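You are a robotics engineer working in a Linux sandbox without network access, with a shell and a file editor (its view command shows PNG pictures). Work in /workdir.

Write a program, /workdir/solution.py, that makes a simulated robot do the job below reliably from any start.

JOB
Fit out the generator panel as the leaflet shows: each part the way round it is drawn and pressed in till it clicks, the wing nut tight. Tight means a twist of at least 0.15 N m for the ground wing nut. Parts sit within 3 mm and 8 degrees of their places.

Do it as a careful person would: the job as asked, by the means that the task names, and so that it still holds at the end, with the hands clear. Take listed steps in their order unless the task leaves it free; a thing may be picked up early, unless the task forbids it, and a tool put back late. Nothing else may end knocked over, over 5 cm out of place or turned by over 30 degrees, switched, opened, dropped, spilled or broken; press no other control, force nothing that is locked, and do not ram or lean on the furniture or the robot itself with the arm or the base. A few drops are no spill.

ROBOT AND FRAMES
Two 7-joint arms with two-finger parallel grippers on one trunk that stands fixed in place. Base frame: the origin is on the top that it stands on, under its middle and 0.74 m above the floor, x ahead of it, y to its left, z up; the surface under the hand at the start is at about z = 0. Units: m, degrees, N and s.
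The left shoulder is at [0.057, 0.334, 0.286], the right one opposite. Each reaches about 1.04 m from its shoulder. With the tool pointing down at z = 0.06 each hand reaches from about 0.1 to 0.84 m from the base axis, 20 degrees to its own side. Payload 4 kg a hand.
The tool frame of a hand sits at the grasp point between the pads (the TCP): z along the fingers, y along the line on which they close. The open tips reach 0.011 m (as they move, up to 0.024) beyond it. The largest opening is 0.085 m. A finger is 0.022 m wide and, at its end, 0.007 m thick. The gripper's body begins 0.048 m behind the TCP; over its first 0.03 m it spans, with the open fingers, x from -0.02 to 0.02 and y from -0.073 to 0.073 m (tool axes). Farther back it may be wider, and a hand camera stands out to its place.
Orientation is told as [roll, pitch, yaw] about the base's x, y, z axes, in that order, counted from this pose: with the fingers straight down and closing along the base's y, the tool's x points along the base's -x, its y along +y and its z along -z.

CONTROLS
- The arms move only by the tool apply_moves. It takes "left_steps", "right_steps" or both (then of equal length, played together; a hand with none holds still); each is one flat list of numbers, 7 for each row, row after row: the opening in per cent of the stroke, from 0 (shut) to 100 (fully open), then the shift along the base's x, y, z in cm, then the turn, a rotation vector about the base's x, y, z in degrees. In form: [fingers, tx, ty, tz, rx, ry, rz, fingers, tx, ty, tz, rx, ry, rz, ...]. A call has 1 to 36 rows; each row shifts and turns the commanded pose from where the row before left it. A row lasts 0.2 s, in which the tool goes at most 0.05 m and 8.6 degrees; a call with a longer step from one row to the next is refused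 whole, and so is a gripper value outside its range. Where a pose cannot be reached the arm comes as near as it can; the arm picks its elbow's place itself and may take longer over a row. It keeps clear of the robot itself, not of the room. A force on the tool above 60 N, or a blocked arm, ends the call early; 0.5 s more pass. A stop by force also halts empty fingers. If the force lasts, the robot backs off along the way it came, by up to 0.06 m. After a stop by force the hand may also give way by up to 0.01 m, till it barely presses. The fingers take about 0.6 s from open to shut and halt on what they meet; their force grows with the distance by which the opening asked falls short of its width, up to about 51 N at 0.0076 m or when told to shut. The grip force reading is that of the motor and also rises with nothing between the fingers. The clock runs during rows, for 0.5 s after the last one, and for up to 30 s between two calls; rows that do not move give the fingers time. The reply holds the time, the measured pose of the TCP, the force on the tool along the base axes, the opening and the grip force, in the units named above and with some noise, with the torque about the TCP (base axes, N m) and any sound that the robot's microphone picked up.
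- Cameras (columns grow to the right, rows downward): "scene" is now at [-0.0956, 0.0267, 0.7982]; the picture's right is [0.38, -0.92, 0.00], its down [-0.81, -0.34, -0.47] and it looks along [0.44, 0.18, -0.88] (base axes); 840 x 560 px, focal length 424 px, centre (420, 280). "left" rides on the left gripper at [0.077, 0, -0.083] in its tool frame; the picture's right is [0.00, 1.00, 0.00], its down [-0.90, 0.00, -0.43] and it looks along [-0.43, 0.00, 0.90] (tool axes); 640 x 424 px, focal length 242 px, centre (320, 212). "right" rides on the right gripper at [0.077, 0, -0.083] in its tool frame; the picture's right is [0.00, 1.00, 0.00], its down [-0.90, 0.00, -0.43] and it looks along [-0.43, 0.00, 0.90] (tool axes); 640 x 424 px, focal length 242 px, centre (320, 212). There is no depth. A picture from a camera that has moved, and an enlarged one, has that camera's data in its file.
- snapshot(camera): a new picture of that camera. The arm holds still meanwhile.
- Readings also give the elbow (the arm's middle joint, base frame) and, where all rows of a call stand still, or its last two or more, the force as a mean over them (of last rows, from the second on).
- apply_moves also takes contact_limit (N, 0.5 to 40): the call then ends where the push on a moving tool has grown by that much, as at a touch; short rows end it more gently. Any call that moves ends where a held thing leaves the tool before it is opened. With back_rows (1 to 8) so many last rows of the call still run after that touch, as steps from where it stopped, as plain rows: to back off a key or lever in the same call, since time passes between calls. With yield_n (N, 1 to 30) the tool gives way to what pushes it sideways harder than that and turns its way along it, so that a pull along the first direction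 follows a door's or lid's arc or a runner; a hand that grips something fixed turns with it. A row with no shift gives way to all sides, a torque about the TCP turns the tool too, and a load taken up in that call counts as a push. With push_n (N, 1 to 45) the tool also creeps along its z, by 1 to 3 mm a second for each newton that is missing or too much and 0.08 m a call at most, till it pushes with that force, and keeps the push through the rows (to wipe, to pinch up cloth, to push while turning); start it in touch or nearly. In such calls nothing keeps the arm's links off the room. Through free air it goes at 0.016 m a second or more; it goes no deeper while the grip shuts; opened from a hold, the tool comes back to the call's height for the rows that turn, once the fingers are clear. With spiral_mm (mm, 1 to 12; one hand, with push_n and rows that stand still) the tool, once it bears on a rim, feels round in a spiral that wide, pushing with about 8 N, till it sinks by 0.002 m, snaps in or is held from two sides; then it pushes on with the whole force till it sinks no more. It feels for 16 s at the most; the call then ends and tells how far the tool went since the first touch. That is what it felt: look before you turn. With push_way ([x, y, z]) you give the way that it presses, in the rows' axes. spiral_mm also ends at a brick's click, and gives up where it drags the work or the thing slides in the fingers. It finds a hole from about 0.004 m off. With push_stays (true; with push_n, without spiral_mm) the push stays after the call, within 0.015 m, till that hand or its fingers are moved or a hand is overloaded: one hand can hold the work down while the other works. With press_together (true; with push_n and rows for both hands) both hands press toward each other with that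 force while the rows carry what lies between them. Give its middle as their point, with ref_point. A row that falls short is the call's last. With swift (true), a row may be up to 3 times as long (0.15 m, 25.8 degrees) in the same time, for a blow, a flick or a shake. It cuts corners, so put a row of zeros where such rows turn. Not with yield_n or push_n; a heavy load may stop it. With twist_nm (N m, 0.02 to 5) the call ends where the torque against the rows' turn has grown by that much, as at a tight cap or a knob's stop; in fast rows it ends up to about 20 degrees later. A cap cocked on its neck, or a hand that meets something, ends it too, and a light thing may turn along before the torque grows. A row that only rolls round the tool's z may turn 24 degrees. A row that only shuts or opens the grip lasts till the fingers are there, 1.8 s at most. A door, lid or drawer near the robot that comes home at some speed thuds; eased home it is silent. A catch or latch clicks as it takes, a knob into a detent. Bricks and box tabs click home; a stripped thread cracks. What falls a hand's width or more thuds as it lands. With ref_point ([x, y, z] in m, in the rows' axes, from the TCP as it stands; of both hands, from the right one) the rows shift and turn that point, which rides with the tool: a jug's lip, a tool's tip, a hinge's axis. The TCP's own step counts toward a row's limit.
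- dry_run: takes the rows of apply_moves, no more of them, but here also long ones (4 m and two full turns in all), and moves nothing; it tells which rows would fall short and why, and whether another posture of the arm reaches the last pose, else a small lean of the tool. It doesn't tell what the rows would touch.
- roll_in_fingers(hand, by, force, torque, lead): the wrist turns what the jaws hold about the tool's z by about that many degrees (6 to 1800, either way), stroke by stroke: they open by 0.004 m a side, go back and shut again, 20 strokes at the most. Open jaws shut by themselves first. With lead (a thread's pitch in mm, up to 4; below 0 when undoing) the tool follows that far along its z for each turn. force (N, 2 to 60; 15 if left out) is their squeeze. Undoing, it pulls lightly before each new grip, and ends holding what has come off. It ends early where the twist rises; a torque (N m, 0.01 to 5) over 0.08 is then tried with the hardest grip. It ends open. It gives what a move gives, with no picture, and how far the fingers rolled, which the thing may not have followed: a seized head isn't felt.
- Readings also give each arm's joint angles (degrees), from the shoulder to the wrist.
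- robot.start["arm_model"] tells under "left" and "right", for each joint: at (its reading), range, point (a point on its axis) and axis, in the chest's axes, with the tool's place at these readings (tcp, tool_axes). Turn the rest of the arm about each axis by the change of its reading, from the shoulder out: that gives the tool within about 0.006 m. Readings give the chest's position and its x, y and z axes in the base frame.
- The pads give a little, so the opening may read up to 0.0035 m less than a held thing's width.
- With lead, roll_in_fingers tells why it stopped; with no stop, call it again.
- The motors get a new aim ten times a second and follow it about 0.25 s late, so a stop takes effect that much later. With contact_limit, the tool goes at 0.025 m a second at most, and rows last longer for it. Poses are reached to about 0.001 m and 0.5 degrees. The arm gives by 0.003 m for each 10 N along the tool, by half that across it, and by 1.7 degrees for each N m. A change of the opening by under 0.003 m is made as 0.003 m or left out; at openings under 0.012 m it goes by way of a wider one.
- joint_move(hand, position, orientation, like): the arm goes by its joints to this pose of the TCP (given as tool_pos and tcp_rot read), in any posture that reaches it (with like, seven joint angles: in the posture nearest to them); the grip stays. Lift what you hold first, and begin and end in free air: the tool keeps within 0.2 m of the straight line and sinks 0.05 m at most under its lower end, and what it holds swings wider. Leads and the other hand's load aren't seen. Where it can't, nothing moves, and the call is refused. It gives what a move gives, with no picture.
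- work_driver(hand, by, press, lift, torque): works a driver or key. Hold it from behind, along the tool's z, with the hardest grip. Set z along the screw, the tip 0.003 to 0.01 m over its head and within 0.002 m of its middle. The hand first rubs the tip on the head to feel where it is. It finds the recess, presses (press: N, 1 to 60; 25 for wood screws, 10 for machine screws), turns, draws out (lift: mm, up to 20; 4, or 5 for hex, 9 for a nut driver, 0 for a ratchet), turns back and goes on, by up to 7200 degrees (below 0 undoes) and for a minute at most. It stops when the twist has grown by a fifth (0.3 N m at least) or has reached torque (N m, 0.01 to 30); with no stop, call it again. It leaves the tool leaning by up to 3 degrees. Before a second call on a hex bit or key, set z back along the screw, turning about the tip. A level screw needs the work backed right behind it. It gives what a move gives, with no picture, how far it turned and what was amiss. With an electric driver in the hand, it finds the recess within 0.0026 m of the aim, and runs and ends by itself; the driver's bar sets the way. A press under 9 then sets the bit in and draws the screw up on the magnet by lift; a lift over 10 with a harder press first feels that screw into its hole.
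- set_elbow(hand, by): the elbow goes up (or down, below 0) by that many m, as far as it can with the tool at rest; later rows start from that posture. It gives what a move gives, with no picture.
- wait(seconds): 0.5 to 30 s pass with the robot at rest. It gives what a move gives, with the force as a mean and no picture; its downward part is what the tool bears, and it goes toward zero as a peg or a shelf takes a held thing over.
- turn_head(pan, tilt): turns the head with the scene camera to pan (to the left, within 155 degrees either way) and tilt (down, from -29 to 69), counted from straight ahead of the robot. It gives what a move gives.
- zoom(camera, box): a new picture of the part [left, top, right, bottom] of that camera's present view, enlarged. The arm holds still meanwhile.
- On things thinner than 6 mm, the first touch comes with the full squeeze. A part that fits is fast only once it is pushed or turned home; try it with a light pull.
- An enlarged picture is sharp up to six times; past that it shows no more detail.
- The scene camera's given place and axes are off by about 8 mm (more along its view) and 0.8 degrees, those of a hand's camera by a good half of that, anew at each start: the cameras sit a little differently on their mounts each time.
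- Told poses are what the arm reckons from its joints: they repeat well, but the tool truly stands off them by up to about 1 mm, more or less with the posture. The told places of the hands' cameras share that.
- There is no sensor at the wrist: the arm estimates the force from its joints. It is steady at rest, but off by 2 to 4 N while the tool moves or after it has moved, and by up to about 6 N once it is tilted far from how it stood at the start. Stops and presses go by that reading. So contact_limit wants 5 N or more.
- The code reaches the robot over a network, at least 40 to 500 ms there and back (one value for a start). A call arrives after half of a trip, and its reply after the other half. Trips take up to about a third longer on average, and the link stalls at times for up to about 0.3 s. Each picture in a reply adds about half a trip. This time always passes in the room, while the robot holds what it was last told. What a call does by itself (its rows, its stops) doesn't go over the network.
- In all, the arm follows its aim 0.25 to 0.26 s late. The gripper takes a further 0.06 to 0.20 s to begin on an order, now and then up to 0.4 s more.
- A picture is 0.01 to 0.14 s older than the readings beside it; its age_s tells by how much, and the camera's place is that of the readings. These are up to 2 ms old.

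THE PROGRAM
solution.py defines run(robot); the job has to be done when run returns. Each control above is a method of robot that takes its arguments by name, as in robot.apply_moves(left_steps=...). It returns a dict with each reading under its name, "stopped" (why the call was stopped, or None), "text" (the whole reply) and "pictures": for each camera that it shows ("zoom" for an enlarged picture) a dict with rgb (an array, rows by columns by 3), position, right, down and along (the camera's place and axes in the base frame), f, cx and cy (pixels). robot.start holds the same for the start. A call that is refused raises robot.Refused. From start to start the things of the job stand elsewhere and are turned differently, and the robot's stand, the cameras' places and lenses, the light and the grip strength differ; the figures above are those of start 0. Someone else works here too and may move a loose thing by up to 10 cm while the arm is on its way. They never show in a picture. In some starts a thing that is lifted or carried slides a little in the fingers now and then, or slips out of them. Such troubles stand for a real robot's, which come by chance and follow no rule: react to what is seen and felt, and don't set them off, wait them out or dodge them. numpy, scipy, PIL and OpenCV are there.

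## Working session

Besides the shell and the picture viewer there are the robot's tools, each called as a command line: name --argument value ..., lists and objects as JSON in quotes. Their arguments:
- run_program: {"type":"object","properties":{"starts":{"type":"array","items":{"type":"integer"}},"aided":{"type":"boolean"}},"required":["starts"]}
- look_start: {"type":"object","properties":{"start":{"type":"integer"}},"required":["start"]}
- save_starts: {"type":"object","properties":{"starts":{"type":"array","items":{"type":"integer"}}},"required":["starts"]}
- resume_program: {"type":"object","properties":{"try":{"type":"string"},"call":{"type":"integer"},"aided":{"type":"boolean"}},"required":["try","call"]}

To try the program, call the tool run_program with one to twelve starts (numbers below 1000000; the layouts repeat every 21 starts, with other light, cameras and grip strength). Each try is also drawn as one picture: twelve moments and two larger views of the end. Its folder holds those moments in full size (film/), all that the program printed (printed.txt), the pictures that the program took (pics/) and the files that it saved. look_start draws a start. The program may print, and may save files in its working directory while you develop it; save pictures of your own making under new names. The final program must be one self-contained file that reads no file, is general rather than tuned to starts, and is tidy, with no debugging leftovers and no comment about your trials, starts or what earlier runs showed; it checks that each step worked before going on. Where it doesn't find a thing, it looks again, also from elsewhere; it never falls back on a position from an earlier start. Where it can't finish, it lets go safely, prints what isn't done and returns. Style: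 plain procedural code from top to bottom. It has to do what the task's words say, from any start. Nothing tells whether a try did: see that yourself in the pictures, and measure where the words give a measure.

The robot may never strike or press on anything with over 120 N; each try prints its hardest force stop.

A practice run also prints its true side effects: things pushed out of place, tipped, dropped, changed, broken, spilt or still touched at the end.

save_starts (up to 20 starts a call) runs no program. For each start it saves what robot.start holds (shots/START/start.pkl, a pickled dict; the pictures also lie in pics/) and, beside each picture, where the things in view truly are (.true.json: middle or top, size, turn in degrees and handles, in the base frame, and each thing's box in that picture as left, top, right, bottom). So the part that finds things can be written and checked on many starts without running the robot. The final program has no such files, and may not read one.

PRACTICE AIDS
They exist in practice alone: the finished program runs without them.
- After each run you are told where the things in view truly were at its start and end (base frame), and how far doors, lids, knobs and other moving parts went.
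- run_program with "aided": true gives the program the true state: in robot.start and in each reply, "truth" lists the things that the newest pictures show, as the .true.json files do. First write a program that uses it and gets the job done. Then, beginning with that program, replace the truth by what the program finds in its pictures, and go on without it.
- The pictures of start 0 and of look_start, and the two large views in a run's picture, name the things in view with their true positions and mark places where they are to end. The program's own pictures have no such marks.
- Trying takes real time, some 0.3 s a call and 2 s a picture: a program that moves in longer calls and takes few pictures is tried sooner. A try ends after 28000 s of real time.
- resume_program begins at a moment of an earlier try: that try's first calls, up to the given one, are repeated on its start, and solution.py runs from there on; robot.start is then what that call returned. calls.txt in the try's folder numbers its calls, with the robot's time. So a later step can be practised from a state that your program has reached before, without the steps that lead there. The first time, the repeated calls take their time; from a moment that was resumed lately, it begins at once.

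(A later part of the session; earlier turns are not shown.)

```bash
cd /workdir; cat dev/src/g_see.py
```

```text
# ---------------------------------------------------------------- finding the parts

def look(cell, camera, points=None):
    """A new view from a camera, enlarged round the points if any are given."""
    errors = cell["errors"][camera]
    if points is None:
        cell["wide"][camera] = view_of(ask(cell, "snapshot", camera=camera)["pictures"][camera], errors)
        return cell["wide"][camera]
    wide = cell["wide"][camera]
    told = wide["told"] if camera == "scene" else tool_of(cell, camera) @ CAMERA_MOUNT
    size = np.array(wide["image"].shape[1::-1])
    pixels = np.clip(project(dict(wide, pose=nudged(told, errors)), points), 0, size)
    half = size / 2 * np.clip((np.ptp(pixels, axis=0) / size).max(), 1 / 6, 0.95)
    middle = np.clip((pixels.min(0) + pixels.max(0)) / 2, half, size - half)
    box = np.round([*(middle - half), *(middle + half)]).astype(int).tolist()
    return view_of(ask(cell, "zoom", camera=camera, box=box)["pictures"]["zoom"], errors)


def around(point, reach):
    return point + reach * np.vstack([np.eye(3), -np.eye(3)])


def finger_pieces(tool, gap, margin):
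    inner, tip = gap / 2 / MM, tip_reach(gap) / MM
    pieces = [solid("dark", *[layer(oblong(40, 80), z) for z in (-47, -95)])]
    for side in (1, -1):
        pieces += [solid("dark", *[layer(oblong(22, 7, 0, side * (inner + 3.5)), z) for z in (tip, tip - 38)]),
                   solid("dark", *[layer(oblong(16, 7, 0, side * (inner + 10.5)), z) for z in (tip - 6, tip - 38)]),
                   solid("dark", layer(oblong(28, 32, 0, side * (inner + 16)), tip - 38),
                         layer(oblong(39, 60, 0, side * 45), -75))]
    return [placed(piece, tool, margin) for piece in pieces]


def screens_for(cell, camera, margin, without=None):
    """All that is known to stand in a camera's view."""
    screens = [*furniture(cell, margin / 2), *part_pieces(cell, margin, without)]
    for hand, arm in cell["arms"].items():
        links = arm_pieces(arm, joints_of(cell, hand), 2 * margin)
        screens += [column(arm, margin), *links[:2]]
        if hand == camera:
            screens += finger_pieces(tool_of(cell, hand), gap_of(cell, hand), margin / 2)
        else:
            screens += [links[2], hand_piece(tool_of(cell, hand), 2 * margin)]
    eye = cell["wide"]["scene"]["pose"][:3, 3] if camera == "scene" else (tool_of(cell, camera) @ CAMERA_MOUNT)[:3, 3]
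    return [screen for screen in screens if (screen["planes"] @ [*eye, 1]).max() > 0.01]


def screens_over_plate(cell, camera, without=None):
    """The same for a look at the plate, which does not screen what is on it."""
    inside = [*carry(cell["panel"], [0, 0, -38 * MM]), 1]
    return [screen for screen in screens_for(cell, camera, 1.5 * MM, without) if (screen["planes"] @ inside).max() > 0]


def on_work_top(cell, points):
    """Which points lie over the stretch of table on which parts are looked for."""
    x, y = np.moveaxis(carry(inverse(cell["panel"]), points)[..., :2], -1, 0)
    return (np.abs(x) < 0.68) & (y > -0.37) & (y < cell["wall"] - np.where(np.abs(x) < 0.52, 0.04, 0.2))


def gradients(image):
    """The picture's slopes to the right and downward, evened out between its light and dark places."""
    scale = 4 * np.sqrt(image.mean(2, keepdims=True) + 20)
    return [cv2.Sobel(image, cv2.CV_32F, *order) / scale for order in ((1, 0), (0, 1))]


def strange_places(cell, view, screens):
    """Places on the table that show edges all round which belong to nothing known, the plainest first."""
    right, down = gradients(view["image"])
    terms = np.stack([(right * right).sum(2), (down * down).sum(2), (right * down).sum(2)], -1)
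    power = terms[..., 0] + terms[..., 1]
    rows, columns = np.nonzero(power > 1.5)
    points = point_under(view, np.c_[columns, rows] + 0.5, 12 * MM)
    keep = on_work_top(cell, points) & (pixel_size(view, points) < 3.5 * MM)
    keep[keep] = ~screened(screens, view["pose"][:3, 3], point_under(view, np.c_[columns, rows][keep] + 0.5, 0))
    terms = (terms / (power[..., None] + 6))[rows[keep], columns[keep]] * pixel_size(view, points[keep])[:, None] / 3
    step = 4 * MM
    grid = level_grid(cell["panel"][:3, 3], 0.9, step, 12 * MM)
    sums = np.zeros(grid.shape)
    np.add.at(sums, tuple(np.round((points[keep] - grid[0, 0])[:, 1::-1] / step).astype(int).T), terms)
    xx, yy, xy = np.moveaxis(cv2.GaussianBlur(sums, (0, 0), 4) * 2 * np.pi * 4 ** 2, -1, 0)
    all_round = (xx + yy) / 2 - np.hypot((xx - yy) / 2, xy)
    peaks = (all_round > 9 * MM) & (all_round == ndimage.maximum_filter(all_round, 9))
    return grid[peaks][np.argsort(-all_round[peaks])]


def colours_agree(shape, pose, view, screens):
    """Whether each solid piece that shows has its own colour just inside its outline, where glare doesn't hide it."""
    chosen = outline_points(shape, pose, view, screens)
    pixels, across = edge_profiles(shape, pose, view, chosen, 1)[:2]
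    inward = 1.2 * MM / pixel_size(view, pose[:3, 3])
    inside = sample(view["image"], (pixels - inward * across)[None])[0] + 8
    ground = view["image"][::4, ::4].reshape(-1, 3) + 8
    greyest = np.ptp(ground, axis=1) / ground.max(1) < 0.25
    grey = np.median(ground[greyest], axis=0) if greyest.mean() > 0.1 else np.full(3, ground.mean())
    for index, piece in enumerate(shape["pieces"]):
        own = shape["owner"][chosen] == index
        if piece["planes"] is None or shape["span"][chosen][own].sum() < 25 * MM:
            continue
        red, green, blue = colours = (inside[own] / grey).T
        agreeing = {"warm": red > 1.5 * blue, "green": (green > 1.2 * red) & (green > 1.2 * blue), "blue": blue > 1.3 * red,
                    "dark": (green < 0.85) & (colours.max(0) < 2 * colours.min(0)), "pale": colours.min(0) > 0.6,
                    "any": True}[piece["colour"]]
        if np.mean(agreeing) < 0.25:
            return False
    return True


def settle(shape, pose, view, screens, doubt):
    """Fit a part that rests on a level top, from a pose that is up to `doubt` mm off."""
    spin = 0 if shape["alike"] == 0 and lean_of(pose[:3, 2]) % 179 < 1 else 2 + doubt
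    return fit(shape, pose, view, [doubt, doubt, 0.4, 0, 0, spin], screens=screens)


def fit_freely(shape, pose, view, screens, eye, doubt):
    """Fit a part that may lean, and may be `doubt` mm nearer to an eye or farther from it."""
    axes = Rotation.align_vectors([carry(pose, shape["middle"]) - eye], [Z])[0].as_matrix()
    pose = fit(shape, pose, view, [2, 2, doubt, 8, 8, 6], axes, screens)[0]
    return fit(shape, pose, view, [1, 1, 0.4 * doubt, 3, 3, 3], axes, screens)


def shown_share(shape, pose, view, screens):
    """How much of a model's outline lies in the picture and is not screened."""
    unbounded = dict(view, centre=view["centre"] + 5000, image=np.empty((10000, 10000, 0)))
    shown, whole = outline_points(shape, pose, view, screens), outline_points(shape, pose, unbounded)
    return seen_spans(shape, pose, view, shown).sum() / max(seen_spans(shape, pose, view, whole).sum(), 1 * MM)


def rough_poses(view, place, lies):
    """Slide and spin parts, each in a given way to lie, round a place.  Returns the names and poses that match best."""
    scale = min(pixel_size(view, place) / MM, 1)
    right, down = gradients(cv2.resize(view["image"], None, fx=scale, fy=scale, interpolation=cv2.INTER_AREA))
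    total, reach = (right ** 2 + down ** 2).sum(2) + 1e-6, 30
    maps = []
    for angle in np.arange(12) * np.pi / 12:
        power = ((right * np.float32(np.cos(angle)) + down * np.float32(np.sin(angle))) ** 2).sum(2)
        clear = cv2.dilate(power / (power + 3) * (power / total) ** 6, np.ones((3, 3)))
        maps.append(np.pad(cv2.GaussianBlur(clear, (0, 0), 0.8) - 0.45, reach))
    windows = np.lib.stride_tricks.sliding_window_view(np.array(maps), (2 * reach + 1,) * 2, axis=(1, 2))
    guesses = []
    for name, lie in lies:
        shape, matches = KINDS[name], []
        alike = shape["alike"] if lean_of(lie[:3, 2]) % 179 < 1 else 1
        for yaw in np.arange(0, 360 / alike, 10) if alike else [0]:
            pose = turn(Z, yaw) @ lie
            pose[:2, 3] += (place - carry(pose, shape["middle"]))[:2]
            chosen = outline_points(shape, pose, view)[::2]
            points = carry(pose, shape["points"][chosen])
            pixels = project(view, points)
            along = project(view, points + 0.1 * MM * shape["along"][chosen] @ pose[:3, :3].T) - pixels
            bins = np.round(np.arctan2(along[:, 0], -along[:, 1]) * 12 / np.pi).astype(int) % 12
            columns, rows = (pixels * scale).astype(int).T
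            match = np.tensordot(np.float32(seen_spans(shape, pose, view, chosen)), windows[bins, rows, columns], 1)
            offset = (np.array(np.unravel_index(match.argmax(), match.shape))[::-1] - reach) / scale
            middle = carry(pose, shape["middle"])
            moved = point_under(view, project(view, middle) + offset, middle[2]) - middle
            matches.append((match.max(), name, shift(*moved) @ pose))
        guesses += sorted(matches, key=lambda guess: -guess[0])[:2]
    return [guess[1:] for guess in sorted(guesses, key=lambda guess: -guess[0])[:14]]


def sighted(name, pose, met, view, screens, fallen):
    """A part as a view shows it.  Its worth grows with the length of outline that bears it out.

    One that looks the same however it is spun is always taken to be spun the same way."""
    shape = KINDS[name]
    shown = seen_spans(shape, pose, view, outline_points(shape, pose, view, screens)).sum()
    if shape["alike"] == 0:
        x, y, _ = (-Z if 10 < lean_of(pose[:3, 2]) < 170 else X) @ pose[:3, :3]
        pose = pose @ turn(Z, np.degrees(np.arctan2(y, x)))
    return dict(name=name, pose=pose, state="loose", fallen=fallen, met=met, worth=shown * (met - 0.45),
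                share=shown_share(shape, pose, view, screens))


def recognise(view, place, names, screens, earlier=None):
    """The part of one of these kinds that rests on the table near a place, or None.

    Less proof is asked for where it bears out an earlier sight of a part."""
    guesses = rough_poses(view, place, [(name, rest) for name in names for rest in KINDS[name]["rests"]])
    if earlier and any(rest[2, :3] @ earlier["pose"][2, :3] > 0.99 for rest in KINDS[earlier["name"]]["rests"]):
        guesses.append((earlier["name"], earlier["pose"]))
    found = []
    for name, pose in guesses:
        part = sighted(name, *settle(KINDS[name], pose, view, screens, 1.5), view, screens, fallen=False)
        if earlier and length(middle_of(part) - middle_of(earlier)) < 8 * MM:
            proved = part["met"] > 0.47 and part["share"] > 0.45
        else:
            proved = part["met"] > (0.52 if name in BARE_METAL else 0.58) and part["share"] > 0.6 \
                and colours_agree(KINDS[name], part["pose"], view, screens)
        if proved:
            found.append(part)
    return max(found, key=lambda part: part["worth"], default=None)


def recognise_fallen(view, place, name, screens):
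    """The ways in which a fallen part may rest or lean near a place on the table or the plate."""
    shape, raised = KINDS[name], shift(0, 0, (place[2] - 10 * MM) * (place[2] > PLATE_HEIGHT))
    resting = [(name, raised @ rest) for rest in shape["rests"]]
    leaning = [(name, raised @ lean) for lean in shape["leans"]]
    fits = [settle(shape, pose, view, screens, 1.5) for _, pose in rough_poses(view, place, resting)]
    fits += [fit_freely(shape, pose, view, screens, view["pose"][:3, 3], 8)
             for _, pose in rough_poses(view, place, resting + leaning)]
    found = [sighted(name, pose, met, view, screens, fallen=True) for pose, met in fits]
    return [part for part in found if part["met"] > 0.55 and part["share"] > 0.55]


def middle_of(part):
    return carry(part["pose"], KINDS[part["name"]]["middle"])


def loose_parts(cell, name=None):
    return [part for part in cell["parts"] if part["state"] == "loose" and name in (None, part["name"])]


def missing_names(cell):
    """The kinds of which fewer are known than the leaflet lists."""
    return [name for name in KINDS
            if sum(part["name"] == name for part in cell["parts"]) < sum(step[0] == name for step in STEPS)]


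def forget(cell, part):
    part["state"] = "gone"
    cell["last seen"][part["name"]] = middle_of(part)
    cell["parts"] = [other for other in cell["parts"] if other is not part]


def note(cell, part):
    """Add a part that was just seen to the known ones, in place of any that it can't be there along with."""
    def distance(other):
        return length((middle_of(other) - middle_of(part))[:2])
    for other in loose_parts(cell):
        if distance(other) < 0.015 and other["name"] == part["name"]:
            other.update(part)
            return
        if distance(other) < 0.015:
            forget(cell, other)
    if part["name"] not in missing_names(cell):
        forget(cell, min(loose_parts(cell, part["name"]), key=distance))
    cell["parts"].append(part)
    cell["last seen"].pop(part["name"], None)


def examine(cell, camera, place, names, earlier=None):
    """Look closely at a place on the table.  Returns the part that rests there, if it is of one of these kinds."""
    def distance(part):
        return length((middle_of(part) - place)[:2])
    known = [part for part in loose_parts(cell) if distance(part) < 0.03 and part["name"] in names and not earlier]
    screens = screens_for(cell, camera, 1 * MM, min(known, key=distance, default=None))
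    return recognise(look(cell, camera, around(place, 0.06)), place, names, screens, earlier)


def scan(cell, camera, view, near=None):
    """Examine whatever this view shows on the table that is not accounted for.  Returns the places left unexplained."""
    tried, unexplained = [], []
    for _ in range(24):
        margin = (7 if camera == "scene" else 5) * MM
        places = [place for place in strange_places(cell, view, screens_for(cell, camera, margin))
                  if all(length(place - other) > 0.03 for other in tried)
                  and (near is None or length((place - near)[:2]) < 0.16)]
        names = sorted({*missing_names(cell), *[part["name"] for part in loose_parts(cell)]})
        if not places or not names or (near is None and not missing_names(cell)):
            break
        tried.append(places[0])
        part = examine(cell, camera, places[0], names)
        if part:
            note(cell, part)
        else:
            unexplained.append(places[0])
    return unexplained


def review(cell, hand, earlier):
    """Look again, from close by, at a part and at what lies round it.  Returns the part as now known, or None."""
    name, place = earlier["name"], middle_of(earlier)
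    view = look(cell, hand)
    if shown_share(KINDS[name], earlier["pose"], view, screens_for(cell, hand, 1 * MM, earlier)) < 0.45:
        return earlier
    for other in loose_parts(cell):
        shape, screens = KINDS[other["name"]], screens_for(cell, hand, 1 * MM, other)
        if 0 < length(middle_of(other) - place) < 0.12 and shown_share(shape, other["pose"], view, screens) > 0.8:
            pose, met = settle(shape, other["pose"], view, screens, 3)
            if met > 0.6:
                other["pose"] = pose
    forget(cell, earlier)
    if earlier["fallen"]:
        close, screens = look(cell, hand, around(place, 0.04)), screens_for(cell, hand, 1 * MM)
        pose, met = fit_freely(KINDS[name], earlier["pose"], close, screens, close["pose"][:3, 3], 1.5)
        part = sighted(name, pose, met, close, screens, fallen=True) if met > 0.5 else None
    else:
        part = examine(cell, hand, place, [name], earlier)
    if part:
        note(cell, part)
    scan(cell, hand, view, place)
    return part


def lookouts(target, distances):
    """Tool poses from which the hand's camera has the target a little above the middle of its picture."""
    poses = []
    for lean, bearings in ((0, [0]), (20, range(0, 360, 45)), (40, range(0, 360, 45))):
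        for bearing, yaw, distance in itertools.product(bearings, range(0, 360, 45), distances):
            tool = turn(Z, bearing) @ turn(Y, lean) @ turn(Z, yaw) @ frame(POINTING_DOWN)
            sight = carry(CAMERA_MOUNT, unit([0, -0.3, 1]) * distance)
            poses.append(shift(*(target - carry(tool, sight))) @ tool)
    return np.array(poses)


def go_and_look_at(cell, target, hands, distances, earlier_eyes=(), earlier_tools=()):
    """Bring a hand's camera to where it has a clear view of the target.  Returns that hand, or None.

    It looks from another side than the earlier eyes did, and turned another way than the earlier tools."""
    tools = lookouts(target, distances)
    eyes = (tools @ CAMERA_MOUNT)[:, :3, 3]
    standing = [*furniture(cell, 1 * MM), *[column(arm, 15 * MM) for arm in cell["arms"].values()]]
    blocked = np.array([screened(standing, eye, target[None] + [0, 0, 5 * MM])[0] for eye in eyes])
    viewing = np.where(blocked, np.inf, lean_of(unit(eyes - target)) / 25 + 5 * length(eyes - target))
    viewing += sum(8 * np.exp(-(length(unit(eyes - target) - unit(eye - target)) / 0.4) ** 2) for eye in earlier_eyes)
    viewing += sum(6 * np.maximum(tools[:, :3, 0] @ tool[:3, 0] + 0.3, 0) ** 2 for tool in earlier_tools)
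    options = []
    for hand in hands:
        costs, joints = way_costs(cell, hand, [tools], hand_balls(WIDEST) + [0, 0, 0, 0.02],
                                  barriers_for(cell, hand, headroom=70 * MM))
        costs += viewing + np.abs(joints - joints_of(cell, hand)).max(1) / 150
        options += [(costs[k], hand, tools[k], joints[k]) for k in np.argsort(costs)[:3] if np.isfinite(costs[k])]
    for _, hand, tool, joints in sorted(options, key=lambda option: option[0]):
        if travel(cell, hand, tool, joints):
            return hand
    return None


def confirm(cell, guesses, eye):
    """Put guesses at how a fallen part lies to the test from a second side.  Returns the best, or None.

    That also tells how far off the part is from the eye that first saw it."""
    name, place = guesses[0]["name"], middle_of(guesses[0])
    camera = go_and_look_at(cell, place, HANDS, (0.2, 0.26), earlier_eyes=[eye])
    if camera is None:
        return None
    view, screens = look(cell, camera, around(place, 0.05)), screens_for(cell, camera, 1 * MM)
    found = []
    for guess in guesses[:8]:
        part = sighted(name, *fit_freely(KINDS[name], guess["pose"], view, screens, eye, 8), view, screens, fallen=True)
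        if part["met"] + guess["met"] > 1.24 and part["met"] > 0.55 and part["share"] > 0.5:
            found.append(dict(part, worth=part["worth"] + guess["worth"]))
    return max(found, key=lambda part: part["worth"], default=None)


def hunt(cell, camera, name, places):
    """Look at these places in turn for a part that may have fallen any way there."""
    eye, guesses = cell["wide"][camera]["pose"][:3, 3], []
    for place in places:
        guesses += recognise_fallen(look(cell, camera, around(place, 0.06)), place, name, screens_for(cell, camera, 1 * MM))
        if any(guess["met"] > 0.82 for guess in guesses):
            break
    guesses.sort(key=lambda guess: -guess["worth"])
    for _ in range(4):
        clearest = max(guesses, key=lambda guess: guess["met"], default=None)
        alike = [length(middle_of(guess) - middle_of(clearest)) < 0.02 for guess in guesses]
        part = guesses and confirm(cell, list(itertools.compress(guesses, alike)), eye)
        if part:
            note(cell, part)
            return
        guesses = [guess for guess, tested in zip(guesses, alike) if not tested]


def hiding_places(cell, near):
    """Points at which a part may lie, and how likely each is for one that was last seen near a point, or never."""
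    points = level_grid(cell["panel"][:3, 3], 0.8, 0.02, 15 * MM).reshape(-1, 3)
    points = points[on_work_top(cell, points)]
    points = points[gaps_to(standing_things(cell), np.c_[points, np.full(len(points), 0.01)][:, None]).min(0) > 0]
    if near is None:
        return points, np.exp(-(length(points - cell["panel"][:3, 3]) / 0.5) ** 2)
    if near[2] > 35 * MM:
        plate = [[x, y, 0] for x in range(-175, 176, 50) for y in (-55, 0, 55)] + [seat for _, seat in STEPS if seat[2]]
        points = np.vstack([points, carry(cell["panel"], (plate + 10 * Z) * MM)])
    away = length((points - near)[:, :2])
    return points, np.where(points[:, 2] > PLATE_HEIGHT, 8 * np.exp(-(away / 0.15) ** 2), 1 / (1 + (away / 0.2) ** 2))


def search(cell, names, near=None):
    """Look over the table, with the head and with the hands, until none of these kinds is missing.

    Whatever is not made out at first gets a closer look.  A part that was last seen near a point is
    also hunted for round it; on the plate too, if it may have fallen there."""
    def missing():
        return set(names) & set(missing_names(cell))
    points, likely = hiding_places(cell, near)
    on_plate, worth, doubted, eyes = points[:, 2] > PLATE_HEIGHT, likely.copy(), np.zeros(len(points), bool), []
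    nearby = [hand for hand in HANDS if near is not None and length(tool_of(cell, hand)[:3, 3] - near) < 0.13]
    for camera in [*nearby, "scene", *[None] * 22]:
        if not missing():
            break
        if camera == "scene":
            for hand in HANDS:
                park(cell, hand)
        elif camera is None:
            density = np.exp(-(length(points[:, None] - points) / 0.08) ** 2) @ worth
            target = points[(density * np.sqrt(worth)).argmax()]
            worth[length(points - target) < 0.04] *= 0.3
            camera = go_and_look_at(cell, target, HANDS, (0.24, 0.34), earlier_eyes=eyes[-3:])
            if camera is None:
                continue
        view = look(cell, camera)
        eye, unexplained = view["pose"][:3, 3], scan(cell, camera, view)
        shown = in_picture(view, points, 15) & (pixel_size(view, points) < np.where(on_plate, 1.7, 3) * MM)
        clear = shown.copy()
        for among, margin in ((on_plate, 0), (~on_plate, 12 * MM)):
            clear[among] &= ~screened(screens_for(cell, camera, margin), eye, points[among])
        if camera == "scene":
            clear &= ~on_plate
        else:
            eyes.append(eye)
        if camera != "scene" and near is not None and missing():
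            places = [place for place in [*unexplained, *points[clear & on_plate]] if length((place - near)[:2]) < 0.3]
            hunt(cell, camera, names[0], sorted(places, key=lambda place: length((place - near)[:2])))
        worth *= np.where(clear, np.where(on_plate, 0.4, 0.05), np.where(shown, 0.8, 1))
        doubtful = ~doubted & ~on_plate & np.any([length(points - place) < 0.03 for place in unexplained], axis=0)
        worth[doubtful], doubted[doubtful] = 12 * likely[doubtful], True
    return not missing()


# ---------------------------------------------------------------- the first look round

def survey_room(cell, view):
    """Note the leaflet and the wall as this view of the head shows them.  Tells whether it shows both."""
    leaflet, met = find_leaflet(view, cell["panel"])
    wall = find_wall(view, cell["panel"], leaflet)
    if met < 0.45 or wall is None:
        return False
    cell.update(leaflet=leaflet, wall=wall)
    return True


def find_work(cell):
    """Find the panel, the leaflet and the wall with the head, turning it if need be."""
    pan = cell["readings"]["head pan, tilt"][0]
    view = cell["wide"]["scene"]
    for turned in (0, -35, 35, -70, 70, -110, 110):
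        if turned:
            ask(cell, "turn_head", pan=float(np.clip(pan + turned, -150, 150)), tilt=58)
            view = look(cell, "scene")
        cell["panel"], met = find_panel(view)
        if met > 0.55 and survey_room(cell, view):
            return sight_plate(cell, "scene", view)
    return False


def sight_plate(cell, camera, view=None):
    """Measure the plate in a view, and improve what is known of it and of the cameras."""
    view = view or look(cell, camera, carry(cell["panel"], layer(oblong(430, 210), 0) * MM))
    screens = screens_over_plate(cell, camera)
    starts = [fit(shape, cell["panel"], view, [12, 12, 8, 1, 1, 1.5], screens=screens)[0] for shape in (PLATE, RIMS)]
    pose, met = max([fit(RIMS, start, view, [2, 2, 4, 1.5, 1.5, 0.5], screens=screens) for start in starts],
                    key=lambda found: found[1])
    points = RIMS["points"][outline_points(RIMS, pose, view, screens)]
    if met < 0.7 or len(points) < 120:
        return False
    points = points[::len(points) // 12]
    cell["sightings"] = [sighting for sighting in cell["sightings"] if not sighting[0] == camera == "scene"]
    cell["sightings"].append((camera, view["told"], points, unit(carry(inverse(view["pose"]) @ pose, points))))
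    panel, cell["errors"] = adjust_cameras(cell["sightings"], cell["panel"])
    cell.update(leaflet=panel @ inverse(cell["panel"]) @ cell["leaflet"], panel=panel)
    return True


def calibrate(cell, hand):
    """Look at the plate with a hand's camera, turned a different way each time.  Tells whether that worked."""
    taken, good = [], 0
    for _ in range(6):
        if go_and_look_at(cell, cell["panel"][:3, 3], [hand], (0.26, 0.32, 0.42), earlier_tools=taken):
            taken.append(tool_of(cell, hand))
            good += sight_plate(cell, hand)
        if good == 3:
            return True
    return good >= 2
```

```bash
cd /workdir; cat dev/src/z_run.py dev/src/f_plan.py
```

```text
# ---------------------------------------------------------------- the job

def new_cell(robot):
    """What the program knows of the robot and the room; all that follows adds to it."""
    start = robot.start
    return {"robot": robot, "readings": dict(start), "heard": "", "arms": {hand: arm_of(start, hand) for hand in HANDS},
            "openings": dict.fromkeys(HANDS, WIDEST), "parked": {}, "parts": [], "last seen": {}, "sightings": [],
            "failed": {hand: [] for hand in HANDS}, "trail": {hand: [] for hand in HANDS}, "doubt": 10 * MM,
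            "errors": {camera: np.zeros(6) for camera in start["pictures"]},
            "wide": {camera: view_of(picture, np.zeros(6)) for camera, picture in start["pictures"].items()}}


def run(robot):
    cell = new_cell(robot)
    if not (find_work(cell) and all(calibrate(cell, hand) for hand in HANDS)):
        print("Not done: the panel could not be found and measured, so nothing is fitted.")
        return
    cell["doubt"] = 1 * MM
    for hand in HANDS:
        park(cell, hand)
    sight_plate(cell, "scene")
    survey_room(cell, look(cell, "scene"))
    search(cell, list(KINDS))

    for number, step in enumerate(STEPS):
        if not do_step(cell, step):
            print("Not done:", ", ".join(name for name, _ in STEPS[number:]))
            break
    else:
        print("All parts are fitted.")
    for hand in HANDS:
        park(cell, hand)


def limb(first, last, radius):
    """A placed piece round the line between two points."""
    pose = frame(Rotation.align_vectors([last - first], [Z])[0].as_matrix(), first)
    return placed(wrapping(np.outer([0, length(last - first)], Z)), pose, radius)


def column(arm, margin):
    return limb(arm["shoulder"] * [1, 1, 0], arm["shoulder"], 48 * MM + margin)


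def arm_pieces(arm, joints, margin):
    """Placed pieces round an arm's links and the body of its hand."""
    (tool,), (places,), _ = forward(arm, np.array([joints]))
    return [limb(arm["shoulder"], places[3], 56 * MM + margin), limb(places[3], places[5], 52 * MM + margin),
            limb(places[5], carry(tool, [0, 0, -0.11]), 48 * MM + margin)]


def hand_piece(tool, margin):
    return placed(wrapping(np.array([[x * side, y, z] for side in (-0.65, 1) for x, z in ((20, 25), (105, -100), (85, -175))
                                     for y in (-75, 75)]) * MM), tool, margin)


def furniture(cell, margin):
    """What stands on the table besides the parts and the arms."""
    return [placed(LEAFLET, cell["leaflet"], 4 * margin), *[placed(piece, cell["panel"], margin) for piece in FIXTURE],
            *[placed(piece, margin=3 * margin) for piece in MAST]]


def part_pieces(cell, margin, without=None):
    return [placed(KINDS[part["name"]]["hull"], part["pose"], margin) for part in cell["parts"]
            if part is not without and part["state"] != "held"]


def standing_things(cell, without=None):
    return [*furniture(cell, 1 * MM), *part_pieces(cell, 0, without), *[column(arm, 0) for arm in cell["arms"].values()]]


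def barriers_for(cell, hand, without=None, headroom=0.0):
    """All that an arm has to keep off while the other one is parked; its own column comes first.

    The table's back corners count as taken, as other things are kept there, and so does the room
    behind the head's mast, round which no arm is to reach."""
    other, table, wall = other_hand(hand), levelled(cell["panel"], 0), cell["wall"] / MM
    room = [(oblong(4000, 4000), -200, headroom / MM), (oblong(4000, 1000, 0, wall + 500), 0, 2000),
            *[(oblong(600, 240, x, wall - 120), 0, 215) for x in (-810, 810)]]
    parked = cell["parked"].get(other, joints_of(cell, other))
    return [column(cell["arms"][hand], 10 * MM), column(cell["arms"][other], 10 * MM),
            *[placed(solid("any", layer(outline, low), layer(outline, high)), table) for outline, low, high in room],
            *arm_pieces(cell["arms"][other], parked, 15 * MM),
            hand_piece(forward(cell["arms"][other], np.array([parked]))[0][0], 15 * MM),
            placed(solid("any", *[layer(oblong(700, 20, -450), z) for z in (0, 1000)])),
            *furniture(cell, cell["doubt"]), *part_pieces(cell, 1 * MM, without)]


def gaps_to(barriers, balls):
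    """The least gap between each barrier and each row of balls; 4 cm stands for anything more."""
    flat = balls.reshape(-1, 4)
    gaps = np.full((len(barriers), len(flat)), 0.04, np.float32)
    middles, radii = np.float32(flat[:, :3]), np.float32(flat[:, 3])
    squares = (middles ** 2).sum(1)
    for gap, barrier in zip(gaps, barriers):
        middle, planes = np.float32(barrier["middle"]), np.float32(barrier["planes"])
        near = squares - 2 * middles @ middle + middle @ middle < (barrier["radius"] + radii + 0.04) ** 2
        gap[near] = np.minimum((planes[:, :3] @ middles[near].T + planes[:, 3:]).max(0) - radii[near], 0.04)
    return gaps.reshape(len(barriers), *balls.shape[:-1]).min(-1)


def way_costs(cell, hand, way, balls, barriers):
    """How awkward it is to take the tool along each of several ways, and the best joints to begin each with.

    way is a list of stations, each an array with one tool pose for each way.  The cost is infinite
    where the arm can't follow or where something would be touched, and higher near a way that failed."""
    arm = cell["arms"][hand]
    costs, starts = np.full(len(way[0]), np.inf), np.zeros((len(way[0]), 7))
    joints, elbows, spare = (np.array(values) for values in zip(*[postures(arm, tools) for tools in way]))
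    spare = np.where(np.abs(np.diff(joints, axis=0)).max((0, 3), initial=0) < 55, spare.min(0), -1)
    left = np.flatnonzero(spare.max(1) > 0)
    if len(left):
        gaps = np.min([gaps_to(barriers, carry_balls(tools[left], balls)) for tools in way], axis=0)
        costs[left] = np.where(gaps.min(0) > 0, 1.5 * np.exp(-np.maximum(gaps, 0) / (6 * MM)).sum(0), np.inf)
    which, posture = np.nonzero((spare > 0) & np.isfinite(costs)[:, None])
    if len(which):
        wrists = [tools[which, :3, 3] - WRIST_TO_TOOL * tools[which, :3, 2] for tools in way]
        links = [link_balls(arm["shoulder"], elbows[end, which, posture], wrists[end]) for end in (0, -1)]
        gaps = gaps_to(barriers[1:], np.hstack(links)).min(0)
        each = np.full(spare.shape, np.inf)
        each[which, posture] = np.where(gaps > 0, 3 * np.exp(-spare[which, posture] / 10) + 4 * (1 - gaps / 0.04) ** 2, np.inf)
        each += np.tile(SWIVELS ** 2, 2) + (joints[0, ..., 6] / 150) ** 2 + np.abs(joints[0, ..., 4]) / 120
        for failed in cell["failed"][hand]:
            costs += 8 * np.exp(-(((way[0] - failed) / [0.6, 0.6, 0.6, 0.06]) ** 2).sum((1, 2)))
        costs, starts = costs + each.min(1), joints[0, np.arange(len(each)), each.argmin(1)]
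    else:
        costs[:] = np.inf
    return costs, starts


def drawn_back(tools, distance, slanted=False):
    """Tool poses at a distance from these: straight above them, or else back along the fingers."""
    return tools @ shift(0, 0, -distance) if slanted else shift(0, 0, distance) @ tools


def arm_gaps(arm, joints, balls, barriers):
    """The least gap between each barrier and the hand or the links, for rows of joint angles."""
    tools, places, _ = forward(arm, joints)
    return np.minimum(gaps_to(barriers, carry_balls(tools, balls)),
                      gaps_to([barriers[1], *barriers[1:]], link_balls(arm["shoulder"], places[:, 3], places[:, 5])))


def swing_is_clear(arm, first, last, balls, barriers):
    """Whether the arm can go by its joints between two postures, with more room the farther it is from both."""
    joints = np.linspace(first, last, int(np.abs(last - first).max() / 2.5) + 3)
    track = forward(arm, joints)[0][:, :3, 3]
    if length(track - np.linspace(track[0], track[-1], len(track))).max() > 0.16 \
            or track[:, 2].min() < track[[0, -1], 2].min() - 0.035:
        return False
    gaps = arm_gaps(arm, joints, balls, barriers)
    needed = np.minimum(*[gaps[:, [end]] - 4 * MM + 0.1 * length(track - track[end]) for end in (0, -1)])
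    return (gaps > np.minimum(needed, 0.02)).all()


def folded(arm, bearings):
    """Postures with the hand drawn up high, close to the shoulder."""
    return np.array([[bearing, 0, 0, 80, 0, 100, 0] for bearing in bearings], float) * arm["signs"]


def road_map(arm, start, goal, known, balls, barriers, seed):
    """Free postures round the way between two others, which come first, and the effort of each likely leg."""
    random = np.random.default_rng(seed)
    shares = np.clip(random.uniform(-0.2, 1.2, (300, 1)), 0, 1)
    stops = start + shares * (goal - start) + random.uniform(0, 1, (300, 1)) * random.normal(
        [0, -20, 0, 0, 0, 0, 0], [30, 15, 15, 20, 15, 20, 25], (300, 7))
    raised = [exact_joints(arm, shift(0, 0, rise) @ forward(arm, end[None])[0][0], end)
              for end in (start, goal) for rise in (0.06, 0.13, 0.22)]
    stops = np.vstack([raised, folded(arm, range(-160, 161, 40)), stops])
    stops = np.clip(stops, arm["limits"][:, 0] + [6, 6, 6, 15, 6, 6, 6], arm["limits"][:, 1] - 6)
    free = (arm_gaps(arm, stops, balls, barriers).min(0) > 0.025) & (np.abs(stops[:, 5]) > 8)
    stops = np.vstack([start, goal, *known, stops[free][:70]])
    halfway = ((stops[:, None] + stops) / 2).reshape(-1, 7)
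    places = forward(arm, stops)[0][:, :3, 3]
    likely = length(forward(arm, halfway)[0][:, :3, 3] - ((places[:, None] + places) / 2).reshape(-1, 3)) < 0.16
    likely[likely] = arm_gaps(arm, halfway[likely], balls, barriers).min(0) > -5 * MM
    effort = length((stops[:, None] - stops) * [1, 1, 1, 1, 0.6, 0.6, 0.4]) + 30
    return stops, np.where(likely.reshape(effort.shape), effort, np.inf)


def find_route(cell, hand, goal, balls, barriers, attempt):
    """Postures by which the arm gets to the goal's joints, or None.  Each attempt goes another way."""
    arm, start = cell["arms"][hand], joints_of(cell, hand)
    if attempt == 0 and swing_is_clear(arm, start, goal, balls, barriers):
        return goal[None]
    stops, effort = road_map(arm, start, goal, cell["trail"][hand][-8:] if attempt % 2 else [], balls, barriers, attempt)
    effort[0, 1] = np.inf
    checked = set()
    for _ in range(600):
        before = shortest_path(effort, method="D", indices=0, return_predecessors=True)[1]
        route = [1]
        while route[0] > 0:
            route.insert(0, before[route[0]])
        if route[0] < 0:
            break
        for leg in zip(route, route[1:]):
            if leg not in checked and not swing_is_clear(arm, *stops[list(leg)], balls, barriers):
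                effort[leg] = effort[leg[::-1]] = np.inf
                break
            checked.add(leg)
        else:
            return stops[route[1:]]
    return None


# ---------------------------------------------------------------- moving

def ask(cell, control, **arguments):
    """Call one of the robot's controls and keep its readings and what it heard."""
    reply = getattr(cell["robot"], control)(**arguments)
    cell["readings"].update(reply)
    cell["heard"] += str(reply.get("heard") or "")
    return reply


def other_hand(hand):
    return HANDS[hand == HANDS[0]]


def joints_of(cell, hand):
    return np.array(cell["readings"][f"{hand}_joint angles"])


def gap_of(cell, hand):
    return cell["readings"][f"{hand}_finger_gap"]


def tool_of(cell, hand):
    rotation = Rotation.from_euler("xyz", cell["readings"][f"{hand}_tcp_rot"], degrees=True)
    return frame(rotation.as_matrix() @ POINTING_DOWN, cell["readings"][f"{hand}_tool_pos"])


def play(cell, hand, rows, **options):
    """Run rows of shifts (m) and turns (degrees) with the hand's opening as last set."""
    opening = np.clip(100 * cell["openings"][hand] / WIDEST, 0, 100)
    steps = [float(value) for row in rows for value in (opening, *np.multiply(row, [100, 100, 100, 1, 1, 1]))]
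    return ask(cell, "apply_moves", **{f"{hand}_steps": steps}, **options)


def still(count):
    return np.zeros((count, 6))


def set_fingers(cell, hand, gap):
    cell["openings"][hand] = gap
    play(cell, hand, still(1))


def glide(cell, hand, target, pace=20 * MM, **options):
    """Take the tool straight to a pose, at so much a row.  Tells whether nothing stopped it."""
    tool = tool_of(cell, hand)
    way = np.r_[target[:3, 3] - tool[:3, 3], rotation_between(tool, target)]
    count = int(np.clip(np.ceil(max(length(way[:3]) / pace, length(way[3:]) / 5)), 1, 36))
    return not play(cell, hand, [way / count] * count, **options)["stopped"]


def rise_to(cell, hand, target):
    """Take the tool up to a pose, also if something slips from the fingers on the way."""
    return glide(cell, hand, target) or glide(cell, hand, target)


def lift(cell, hand, height):
    return rise_to(cell, hand, shift(0, 0, height) @ tool_of(cell, hand))


def loaded_hand(cell, hand):
    """The balls of the hand as it is now, with what it holds."""
    balls = hand_balls(gap_of(cell, hand))
    for part in cell["parts"]:
        if part["state"] == "held" and part["hand"] == hand:
            shape = KINDS[part["name"]]
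            corners = shape["middle"] + shape["half"] * np.array(list(itertools.product((-1, 0, 1), repeat=3)))
            balls = np.vstack([balls, np.c_[carry(part["in_hand"], corners), np.zeros(27)]])
    return balls


def swing(cell, hand, goal):
    """Take the arm by its joints, well above the table, to the goal.  Tells whether it got there."""
    barriers = barriers_for(cell, hand, headroom=45 * MM)
    for attempt in range(4):
        route = find_route(cell, hand, goal, loaded_hand(cell, hand), barriers, attempt)
        if route is None:
            continue
        try:
            for joints, tool in zip(route, forward(cell["arms"][hand], route)[0]):
                cell["trail"][hand].append(joints_of(cell, hand))
                angles = Rotation.from_matrix(tool[:3, :3] @ POINTING_DOWN).as_euler("xyz", degrees=True)
                if ask(cell, "joint_move", hand=hand, position=tool[:3, 3].tolist(), orientation=angles.tolist(),
                       like=joints.tolist())["stopped"]:
                    return False
            return True
        except cell["robot"].Refused:
            continue
    return False


def park(cell, hand):
    """Fold an arm up, away from the work, unless it is so already."""
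    arm = cell["arms"][hand]
    if hand in cell["parked"]:
        places = forward(arm, np.array([cell["parked"][hand], joints_of(cell, hand)]))[1]
        if length(places[0] - places[1]).max() < 0.05 or swing(cell, hand, cell["parked"][hand]):
            return True
    joints = folded(arm, range(-160, 161, 10))
    tools = forward(arm, joints)[0]
    apart = np.minimum(length(tools[:, :2, 3] - cell["panel"][:2, 3]), 0.62) + np.minimum(
        length(tools[:, :2, 3] - cell["arms"][other_hand(hand)]["shoulder"][:2]), 0.8)
    room = arm_gaps(arm, joints, hand_balls(WIDEST), barriers_for(cell, hand)).min(0)
    stretch = np.cumsum(room < 0.025)
    handy = stretch == stretch[np.where(room < 0.025, np.inf, length(tools[:, :3, 3] - cell["panel"][:3, 3])).argmin()]
    worth = apart - np.abs(joints[:, 0] - joints_of(cell, hand)[0]) / 1500 + 30 * room + handy
    for choice in joints[np.argsort(-worth)[:12:3]]:
        if swing(cell, hand, choice):
            cell["parked"][hand] = choice
            return True
    return False


def travel(cell, hand, tool, joints):
    """Park the other arm, then take this one's tool to a pose in about the given posture."""
    if park(cell, other_hand(hand)) and swing(cell, hand, exact_joints(cell["arms"][hand], tool, joints)):
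        return True
    cell["failed"][hand].append(tool)
    return False
```

```bash
cd /workdir; cat dev/src/h_grasp.py
```

```text
# ---------------------------------------------------------------- choosing how to take a part
# A part gets to its seat by one errand or several.  Each errand ends at a stage: a set of poses in
# which the part may be left, with what it would cost to go on from each.

HOVER = 70 * MM
SLACK = 9 * MM
STEEPEST = 62
PAD_HALF_WIDTH = 11 * MM
WING_TIPS = 13 * MM
STROKE_TURNS = (50, 100, 150, 200)
NO_PLAN = dict(cost=np.inf)


def floor_height(name, pose):
    """The height of what a part rests on in this pose: the plate's, if it hangs in a hole."""
    shape = KINDS[name]
    over_plate = carry(pose, shape["height"] / 2 * Z)[2] > PLATE_HEIGHT - 4 * MM
    return max(carry(pose, shape["corners"])[:, 2].min(), PLATE_HEIGHT * over_plate)


def floor_under(name, pose):
    """The level plane on which a part rests in this pose, in its own frame."""
    return pose[2] - [0, 0, 0, floor_height(name, pose)]


def grasps_for(name, floors, steepest):
    """Ways to hold a part by its flange with the fingertips clear of two planes, one at each end of the errand.

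    A nut that is not to be turned may also be held by the tips of its wings, between level pads if it lies on one.
    Yields, for each width across the pads, the tool's poses in the part's frame and their costs."""
    shape = KINDS[name]
    (across, along), middle, askew = shape["width"], shape["height"] / 2, 0.55
    groups = [(along, (0, 180), middle), (across, (90, 270), middle)]
    upright_only = min(steepest) <= 1
    if name == NUT:
        roll = np.degrees(np.arctan2(floors[0][0] * floors[0][1], floors[0][1] ** 2 + 0.05))
        groups[1] = (2 * shape["half"][0], () if upright_only else (90 - roll, 270 - roll), WING_TIPS)
    elif shape["round"]:
        groups, askew = [(across, range(0, 360, 30), middle)], 0.27
    clearance = (2.5 if upright_only else 1.5) * MM
    for width, bearings, height in groups:
        centre, grasps, costs = np.array([0, 0, height, 1]), [], []
        for bearing, pitch in itertools.product(bearings, range(-180, 180, 12)):
            axes = (turn(Z, bearing) @ frame(POINTING_DOWN) @ turn(Y, pitch))[:3, :3]
            sideways, closing, downward = (np.array(floors)[:, :3] @ axes).T
            leans = np.degrees(np.arccos(np.clip(-downward, -1, 1)))
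            if (leans > steepest).any() or np.abs(closing).max() > askew:
                continue
            asides = np.arange(-7.5, 8, 2.5)[:, None] * MM
            room = floors @ centre + asides * sideways - clearance - np.abs(sideways) * PAD_HALF_WIDTH
            depths = np.minimum(((room - np.abs(closing) * (width / 2 + 7 * MM)) / -downward).min(1), 7 * MM)
            best = (np.minimum(depths, 3 * MM) - 40 * asides[:, 0] ** 2).argmax()
            if depths[best] > -1.7 * MM:
                grasps.append(frame(axes, centre[:3] + axes @ [asides[best, 0], 0, depths[best] - tip_reach(width)]))
                costs.append(leans @ [0.02, 0.06] + 300 * max(3 * MM - depths[best], 0))
        if grasps:
            yield width, np.array(grasps), np.array(costs)


def seat_stage(cell, step):
    """All the poses in which the step's part sits as the leaflet draws it."""
    name, seat = step
    count = 12 if name == NUT else KINDS[name]["alike"] or 12
    goals = [cell["panel"] @ shift(*np.multiply(seat, MM)) @ turn(Z, 360 * k / count) for k in range(count)]
    steepest, turns = (1, STROKE_TURNS) if name == NUT else (25, ())
    return dict(goals=np.array(goals), onward=np.zeros(count), floor=[0, 0, 1, 0], steepest=steepest, turns=turns, last=True)


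def table_stage(spots, name, rest, before):
    """The poses in which a part that lay as before may be left on these spots of the table, to rest this side up.

    One that was upside down, or is squat and lay on its side, is turned only so far that it settles by itself."""
    if lean_of(before[:3, 2]) > (120 if KINDS[name]["depth"] else 45):
        short = min(27, lean_of((rest @ inverse(before))[:3, 2]) / 2)
        rest = grounded(rest @ turn(np.cross(before[2, :3], rest[2, :3]), short), KINDS[name]["corners"])
    goals = np.array([shift(*spot) @ turn(Z, yaw) @ rest for spot in spots for yaw in range(0, 360, 30)])
    return dict(goals=goals, onward=np.zeros(len(goals)), floor=floor_under(name, rest), steepest=STEEPEST, turns=(), last=False)


def way_down(tools, slanted=False):
    """The stations of a straight way to these tool poses."""
    return [drawn_back(tools, share * HOVER, slanted) for share in (1, 0.6, 0.3, 0)]


def grasp_costs(cell, hand, part, poses, width, grasps, turns=(), slanted=False):
    """The costs and first joints of coming down on the part in each pose with each grasp, and then turning it."""
    tools = (poses[:, None] @ grasps).reshape(-1, 4, 4)
    way = way_down(tools, slanted) + [tools @ turn(Z, angle) for angle in turns]
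    costs, joints = way_costs(cell, hand, way, hand_balls(width + SLACK), barriers_for(cell, hand, part))
    return costs.reshape(len(poses), -1), joints.reshape(len(poses), -1, 7)


def errands_of(cell, hand, part, starts, stage):
    """For each pose that a part may start from, the easiest way for a hand to take it to a stage."""
    plans = [NO_PLAN] * len(starts)
    floors = [floor_under(part["name"], starts[0]), stage["floor"]]
    for width, grasps, costs in grasps_for(part["name"], floors, [STEEPEST, stage["steepest"]]):
        for slanted in (False, True):
            taking, joints = grasp_costs(cell, hand, part, starts, width, grasps, slanted=slanted)
            if np.isfinite(taking).any():
                break
        costs = costs + taking + 2 * slanted + length(joints - joints_of(cell, hand)) / 120
        able = np.isfinite(costs).any(0)
        if able.any():
            placing = grasp_costs(cell, hand, part, stage["goals"], width, grasps[able], stage["turns"])[0]
            costs[:, able] += (placing + stage["onward"][:, None]).min(0)
        for k, best in enumerate(costs.argmin(1)):
            if costs[k, best] < plans[k]["cost"]:
                plans[k] = dict(cost=costs[k, best], hand=hand, part=part, width=width, grasp=grasps[best],
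                                joints=joints[k, best], slanted=slanted, stage=stage)
    return plans


def easiest(plans):
    return min(plans, key=lambda plan: plan["cost"], default=NO_PLAN)


def errands(cell, part, starts, stages):
    """For each pose that a part may start from, the easiest errand by either hand to any of the stages."""
    options = [errands_of(cell, hand, part, starts, stage) for hand in HANDS for stage in stages]
    return [easiest(plans) for plans in zip(*options)]


def reach_costs(cell, hand, points, leans):
    """How awkward it is for a hand to come down on each of these points, turned as suits it best."""
    rotations = np.array([turn(Z, yaw) @ frame(POINTING_DOWN) @ turn(Y, lean) for yaw in range(0, 360, 90) for lean in leans])
    tools = np.array([shift(*point) @ rotations @ shift(0, 0, -0.03) for point in points]).reshape(-1, 4, 4)
    costs = way_costs(cell, hand, way_down(tools)[::3], hand_balls(0.05), barriers_for(cell, hand))[0]
    return costs.reshape(len(points), -1).min(1)


def free_spots(cell, hands, part, step):
    """A few clear places on the table that these hands reach, and from which the step's seat is handy."""
    spots = level_grid(cell["panel"][:3, 3], 0.6, 0.04, 0).reshape(-1, 3)
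    spots = spots[on_work_top(cell, spots) & (carry(inverse(cell["panel"]), spots)[:, 1] > -0.27)]
    room = gaps_to(standing_things(cell), np.c_[spots + 0.02 * Z, np.full(len(spots), 0.04)][:, None]).min(0)
    spots, room = spots[room > 0.02], room[room > 0.02]
    seat = carry(cell["panel"], np.multiply(step[1], MM)) + 0.02 * Z
    reach = {hand: reach_costs(cell, hand, spots + 0.02 * Z, [0]) for hand in HANDS}
    onward = np.min([reach[hand] + reach_costs(cell, hand, [seat], [0, -24, 24]) for hand in HANDS], axis=0)
    chosen = []
    for hand in hands:
        costs = reach[hand] + onward + 2 * length(spots - middle_of(part)) + 2 * length(spots - seat) - 50 * room
        for _ in range(3):
            for spot in chosen:
                costs[length(spots - spot) < 0.09] = np.inf
            chosen.append(spots[costs.argmin()])
    return chosen


def plan_push(cell, part, stages, spots):
    """The easiest way to push a part that is hard to grip where it lies: to where it is easier, or towards a spot."""
    corners, middle = carry(part["pose"], KINDS[part["name"]]["corners"]), middle_of(part)
    pushes = np.vstack([layer(circle(2 * distance, corners=12), 0) for distance in (0.035, 0.08)])
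    floor = floor_height(part["name"], part["pose"])
    above = np.maximum(corners, [-np.inf, -np.inf, floor + 5 * MM])
    swept = above + np.linspace(0, 1, 5)[:, None, None, None] * pushes[:, None]
    room = gaps_to(standing_things(cell, part), np.concatenate([swept, 0 * swept[..., :1]], -1))
    clear = (room >= np.minimum(room[:, :1], 2 * MM)).all((0, 1)) & on_work_top(cell, middle + pushes)
    if floor >= PLATE_HEIGHT:
        clear &= (np.abs(carry(inverse(cell["panel"]), middle + pushes))[:, :2] < [0.17, 0.06]).all(1)
    onward = errands(cell, part, np.array([shift(*push) @ part["pose"] for push in pushes]), stages)
    body, plans = [placed(KINDS[part["name"]]["hull"], part["pose"], 2 * MM)], []
    for push, after in zip(pushes[clear], np.array(onward)[clear]):
        behind = middle - unit(push) * (((middle - corners) @ unit(push)).max() + 22 * MM)
        astray = 70 + 100 * length(spots - middle - push).min()
        heading = np.degrees(np.arctan2(push[1], push[0]))
        tools = np.array([shift(*behind) @ turn(turn(Z, bearing)[:3, 0], lean) @ turn(Z, heading + yaw)
                          @ frame(POINTING_DOWN) @ shift(aside * MM, 0, -tip_reach(SLACK)) for lean in (0, 20, 40, 60)
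                          for bearing in range(0, 360, 45) for yaw in (90, 180, 270) for aside in (0, -9, 9)])
        tools[:, 2, 3] += floor + 2.5 * MM - carry_balls(tools, hand_balls(SLACK))[..., 2].min(1)
        way = way_down(tools)
        beside = np.min([gaps_to(body, carry_balls(station, hand_balls(SLACK)))[0] for station in way], axis=0) > 0
        way += [shift(*share * push) @ tools for share in (0.4, 0.8, 1.2)]
        for hand in HANDS:
            costs, joints = way_costs(cell, hand, way, hand_balls(SLACK), barriers_for(cell, hand, part))
            costs += np.where(beside, min(after["cost"] + 8, astray) + lean_of(-tools[:, :3, 2]) / 15, np.inf)
            costs += length(joints - joints_of(cell, hand)) / 120
            best = costs.argmin()
            plans.append(dict(cost=costs[best], hand=hand, part=part, width=0, grasp=inverse(part["pose"]) @ tools[best],
                              joints=joints[best], slanted=False, push=push))
    return easiest(plans)


def plan_by_stages(cell, part, step):
    """The easiest errand that takes a part to a better place or pose for the step: upright, or else on its side."""
    name, shape, spots = part["name"], KINDS[part["name"]], free_spots(cell, HANDS, part, step)

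    def onward_from(rest, stages):
        starts = table_stage(spots, name, rest, np.eye(4))["goals"]
        return np.array([plan["cost"] + 6 for plan in errands(cell, part, starts, stages)])
    seat, upright = seat_stage(cell, step), shape["rests"][0]
    from_upright = onward_from(upright, [seat])
    stages = [dict(table_stage(spots, name, upright, part["pose"]), onward=from_upright)]
    plans = errands(cell, part, part["pose"][None], stages)
    for rest in [rest for rest in shape["rests"] if 45 < lean_of(rest[:3, 2]) < 100]:
        if easiest(plans)["cost"] < 28:
            break
        onward = onward_from(rest, [seat, dict(table_stage(spots, name, upright, rest), onward=from_upright)])
        spins = range(0, 360, 60) if shape["alike"] == 0 and lean_of(part["pose"][:3, 2]) > 120 else [0]
        sides = [dict(table_stage(spots, name, rest @ turn(Z, spin), part["pose"]), onward=onward) for spin in spins]
        plans += errands(cell, part, part["pose"][None], sides)
        stages += sides[::2]
    if easiest(plans)["cost"] > 28:
        plans.append(plan_push(cell, part, [seat, *stages], spots))
    return easiest(plans)


def plan_step(cell, step):
    """The easiest errand that furthers a step, or None: a part straight to its seat if that goes well.

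    Of two like parts, one that lies on the plate comes first.  A round part whose turn matters has
    to face up before it is fitted, as its turn doesn't show otherwise."""
    parts = loose_parts(cell, step[0])
    parts = [part for part in parts if floor_height(step[0], part["pose"]) >= PLATE_HEIGHT] or parts
    best = easiest([errands(cell, part, part["pose"][None], [seat_stage(cell, step)])[0] for part in parts
                    if step[0] != "round outlet" or lean_of(part["pose"][:3, 2]) < 45])
    if best["cost"] > 16:
        best = easiest([best, *[plan_by_stages(cell, part, step) for part in parts]])
    return best if np.isfinite(best["cost"]) else None
```

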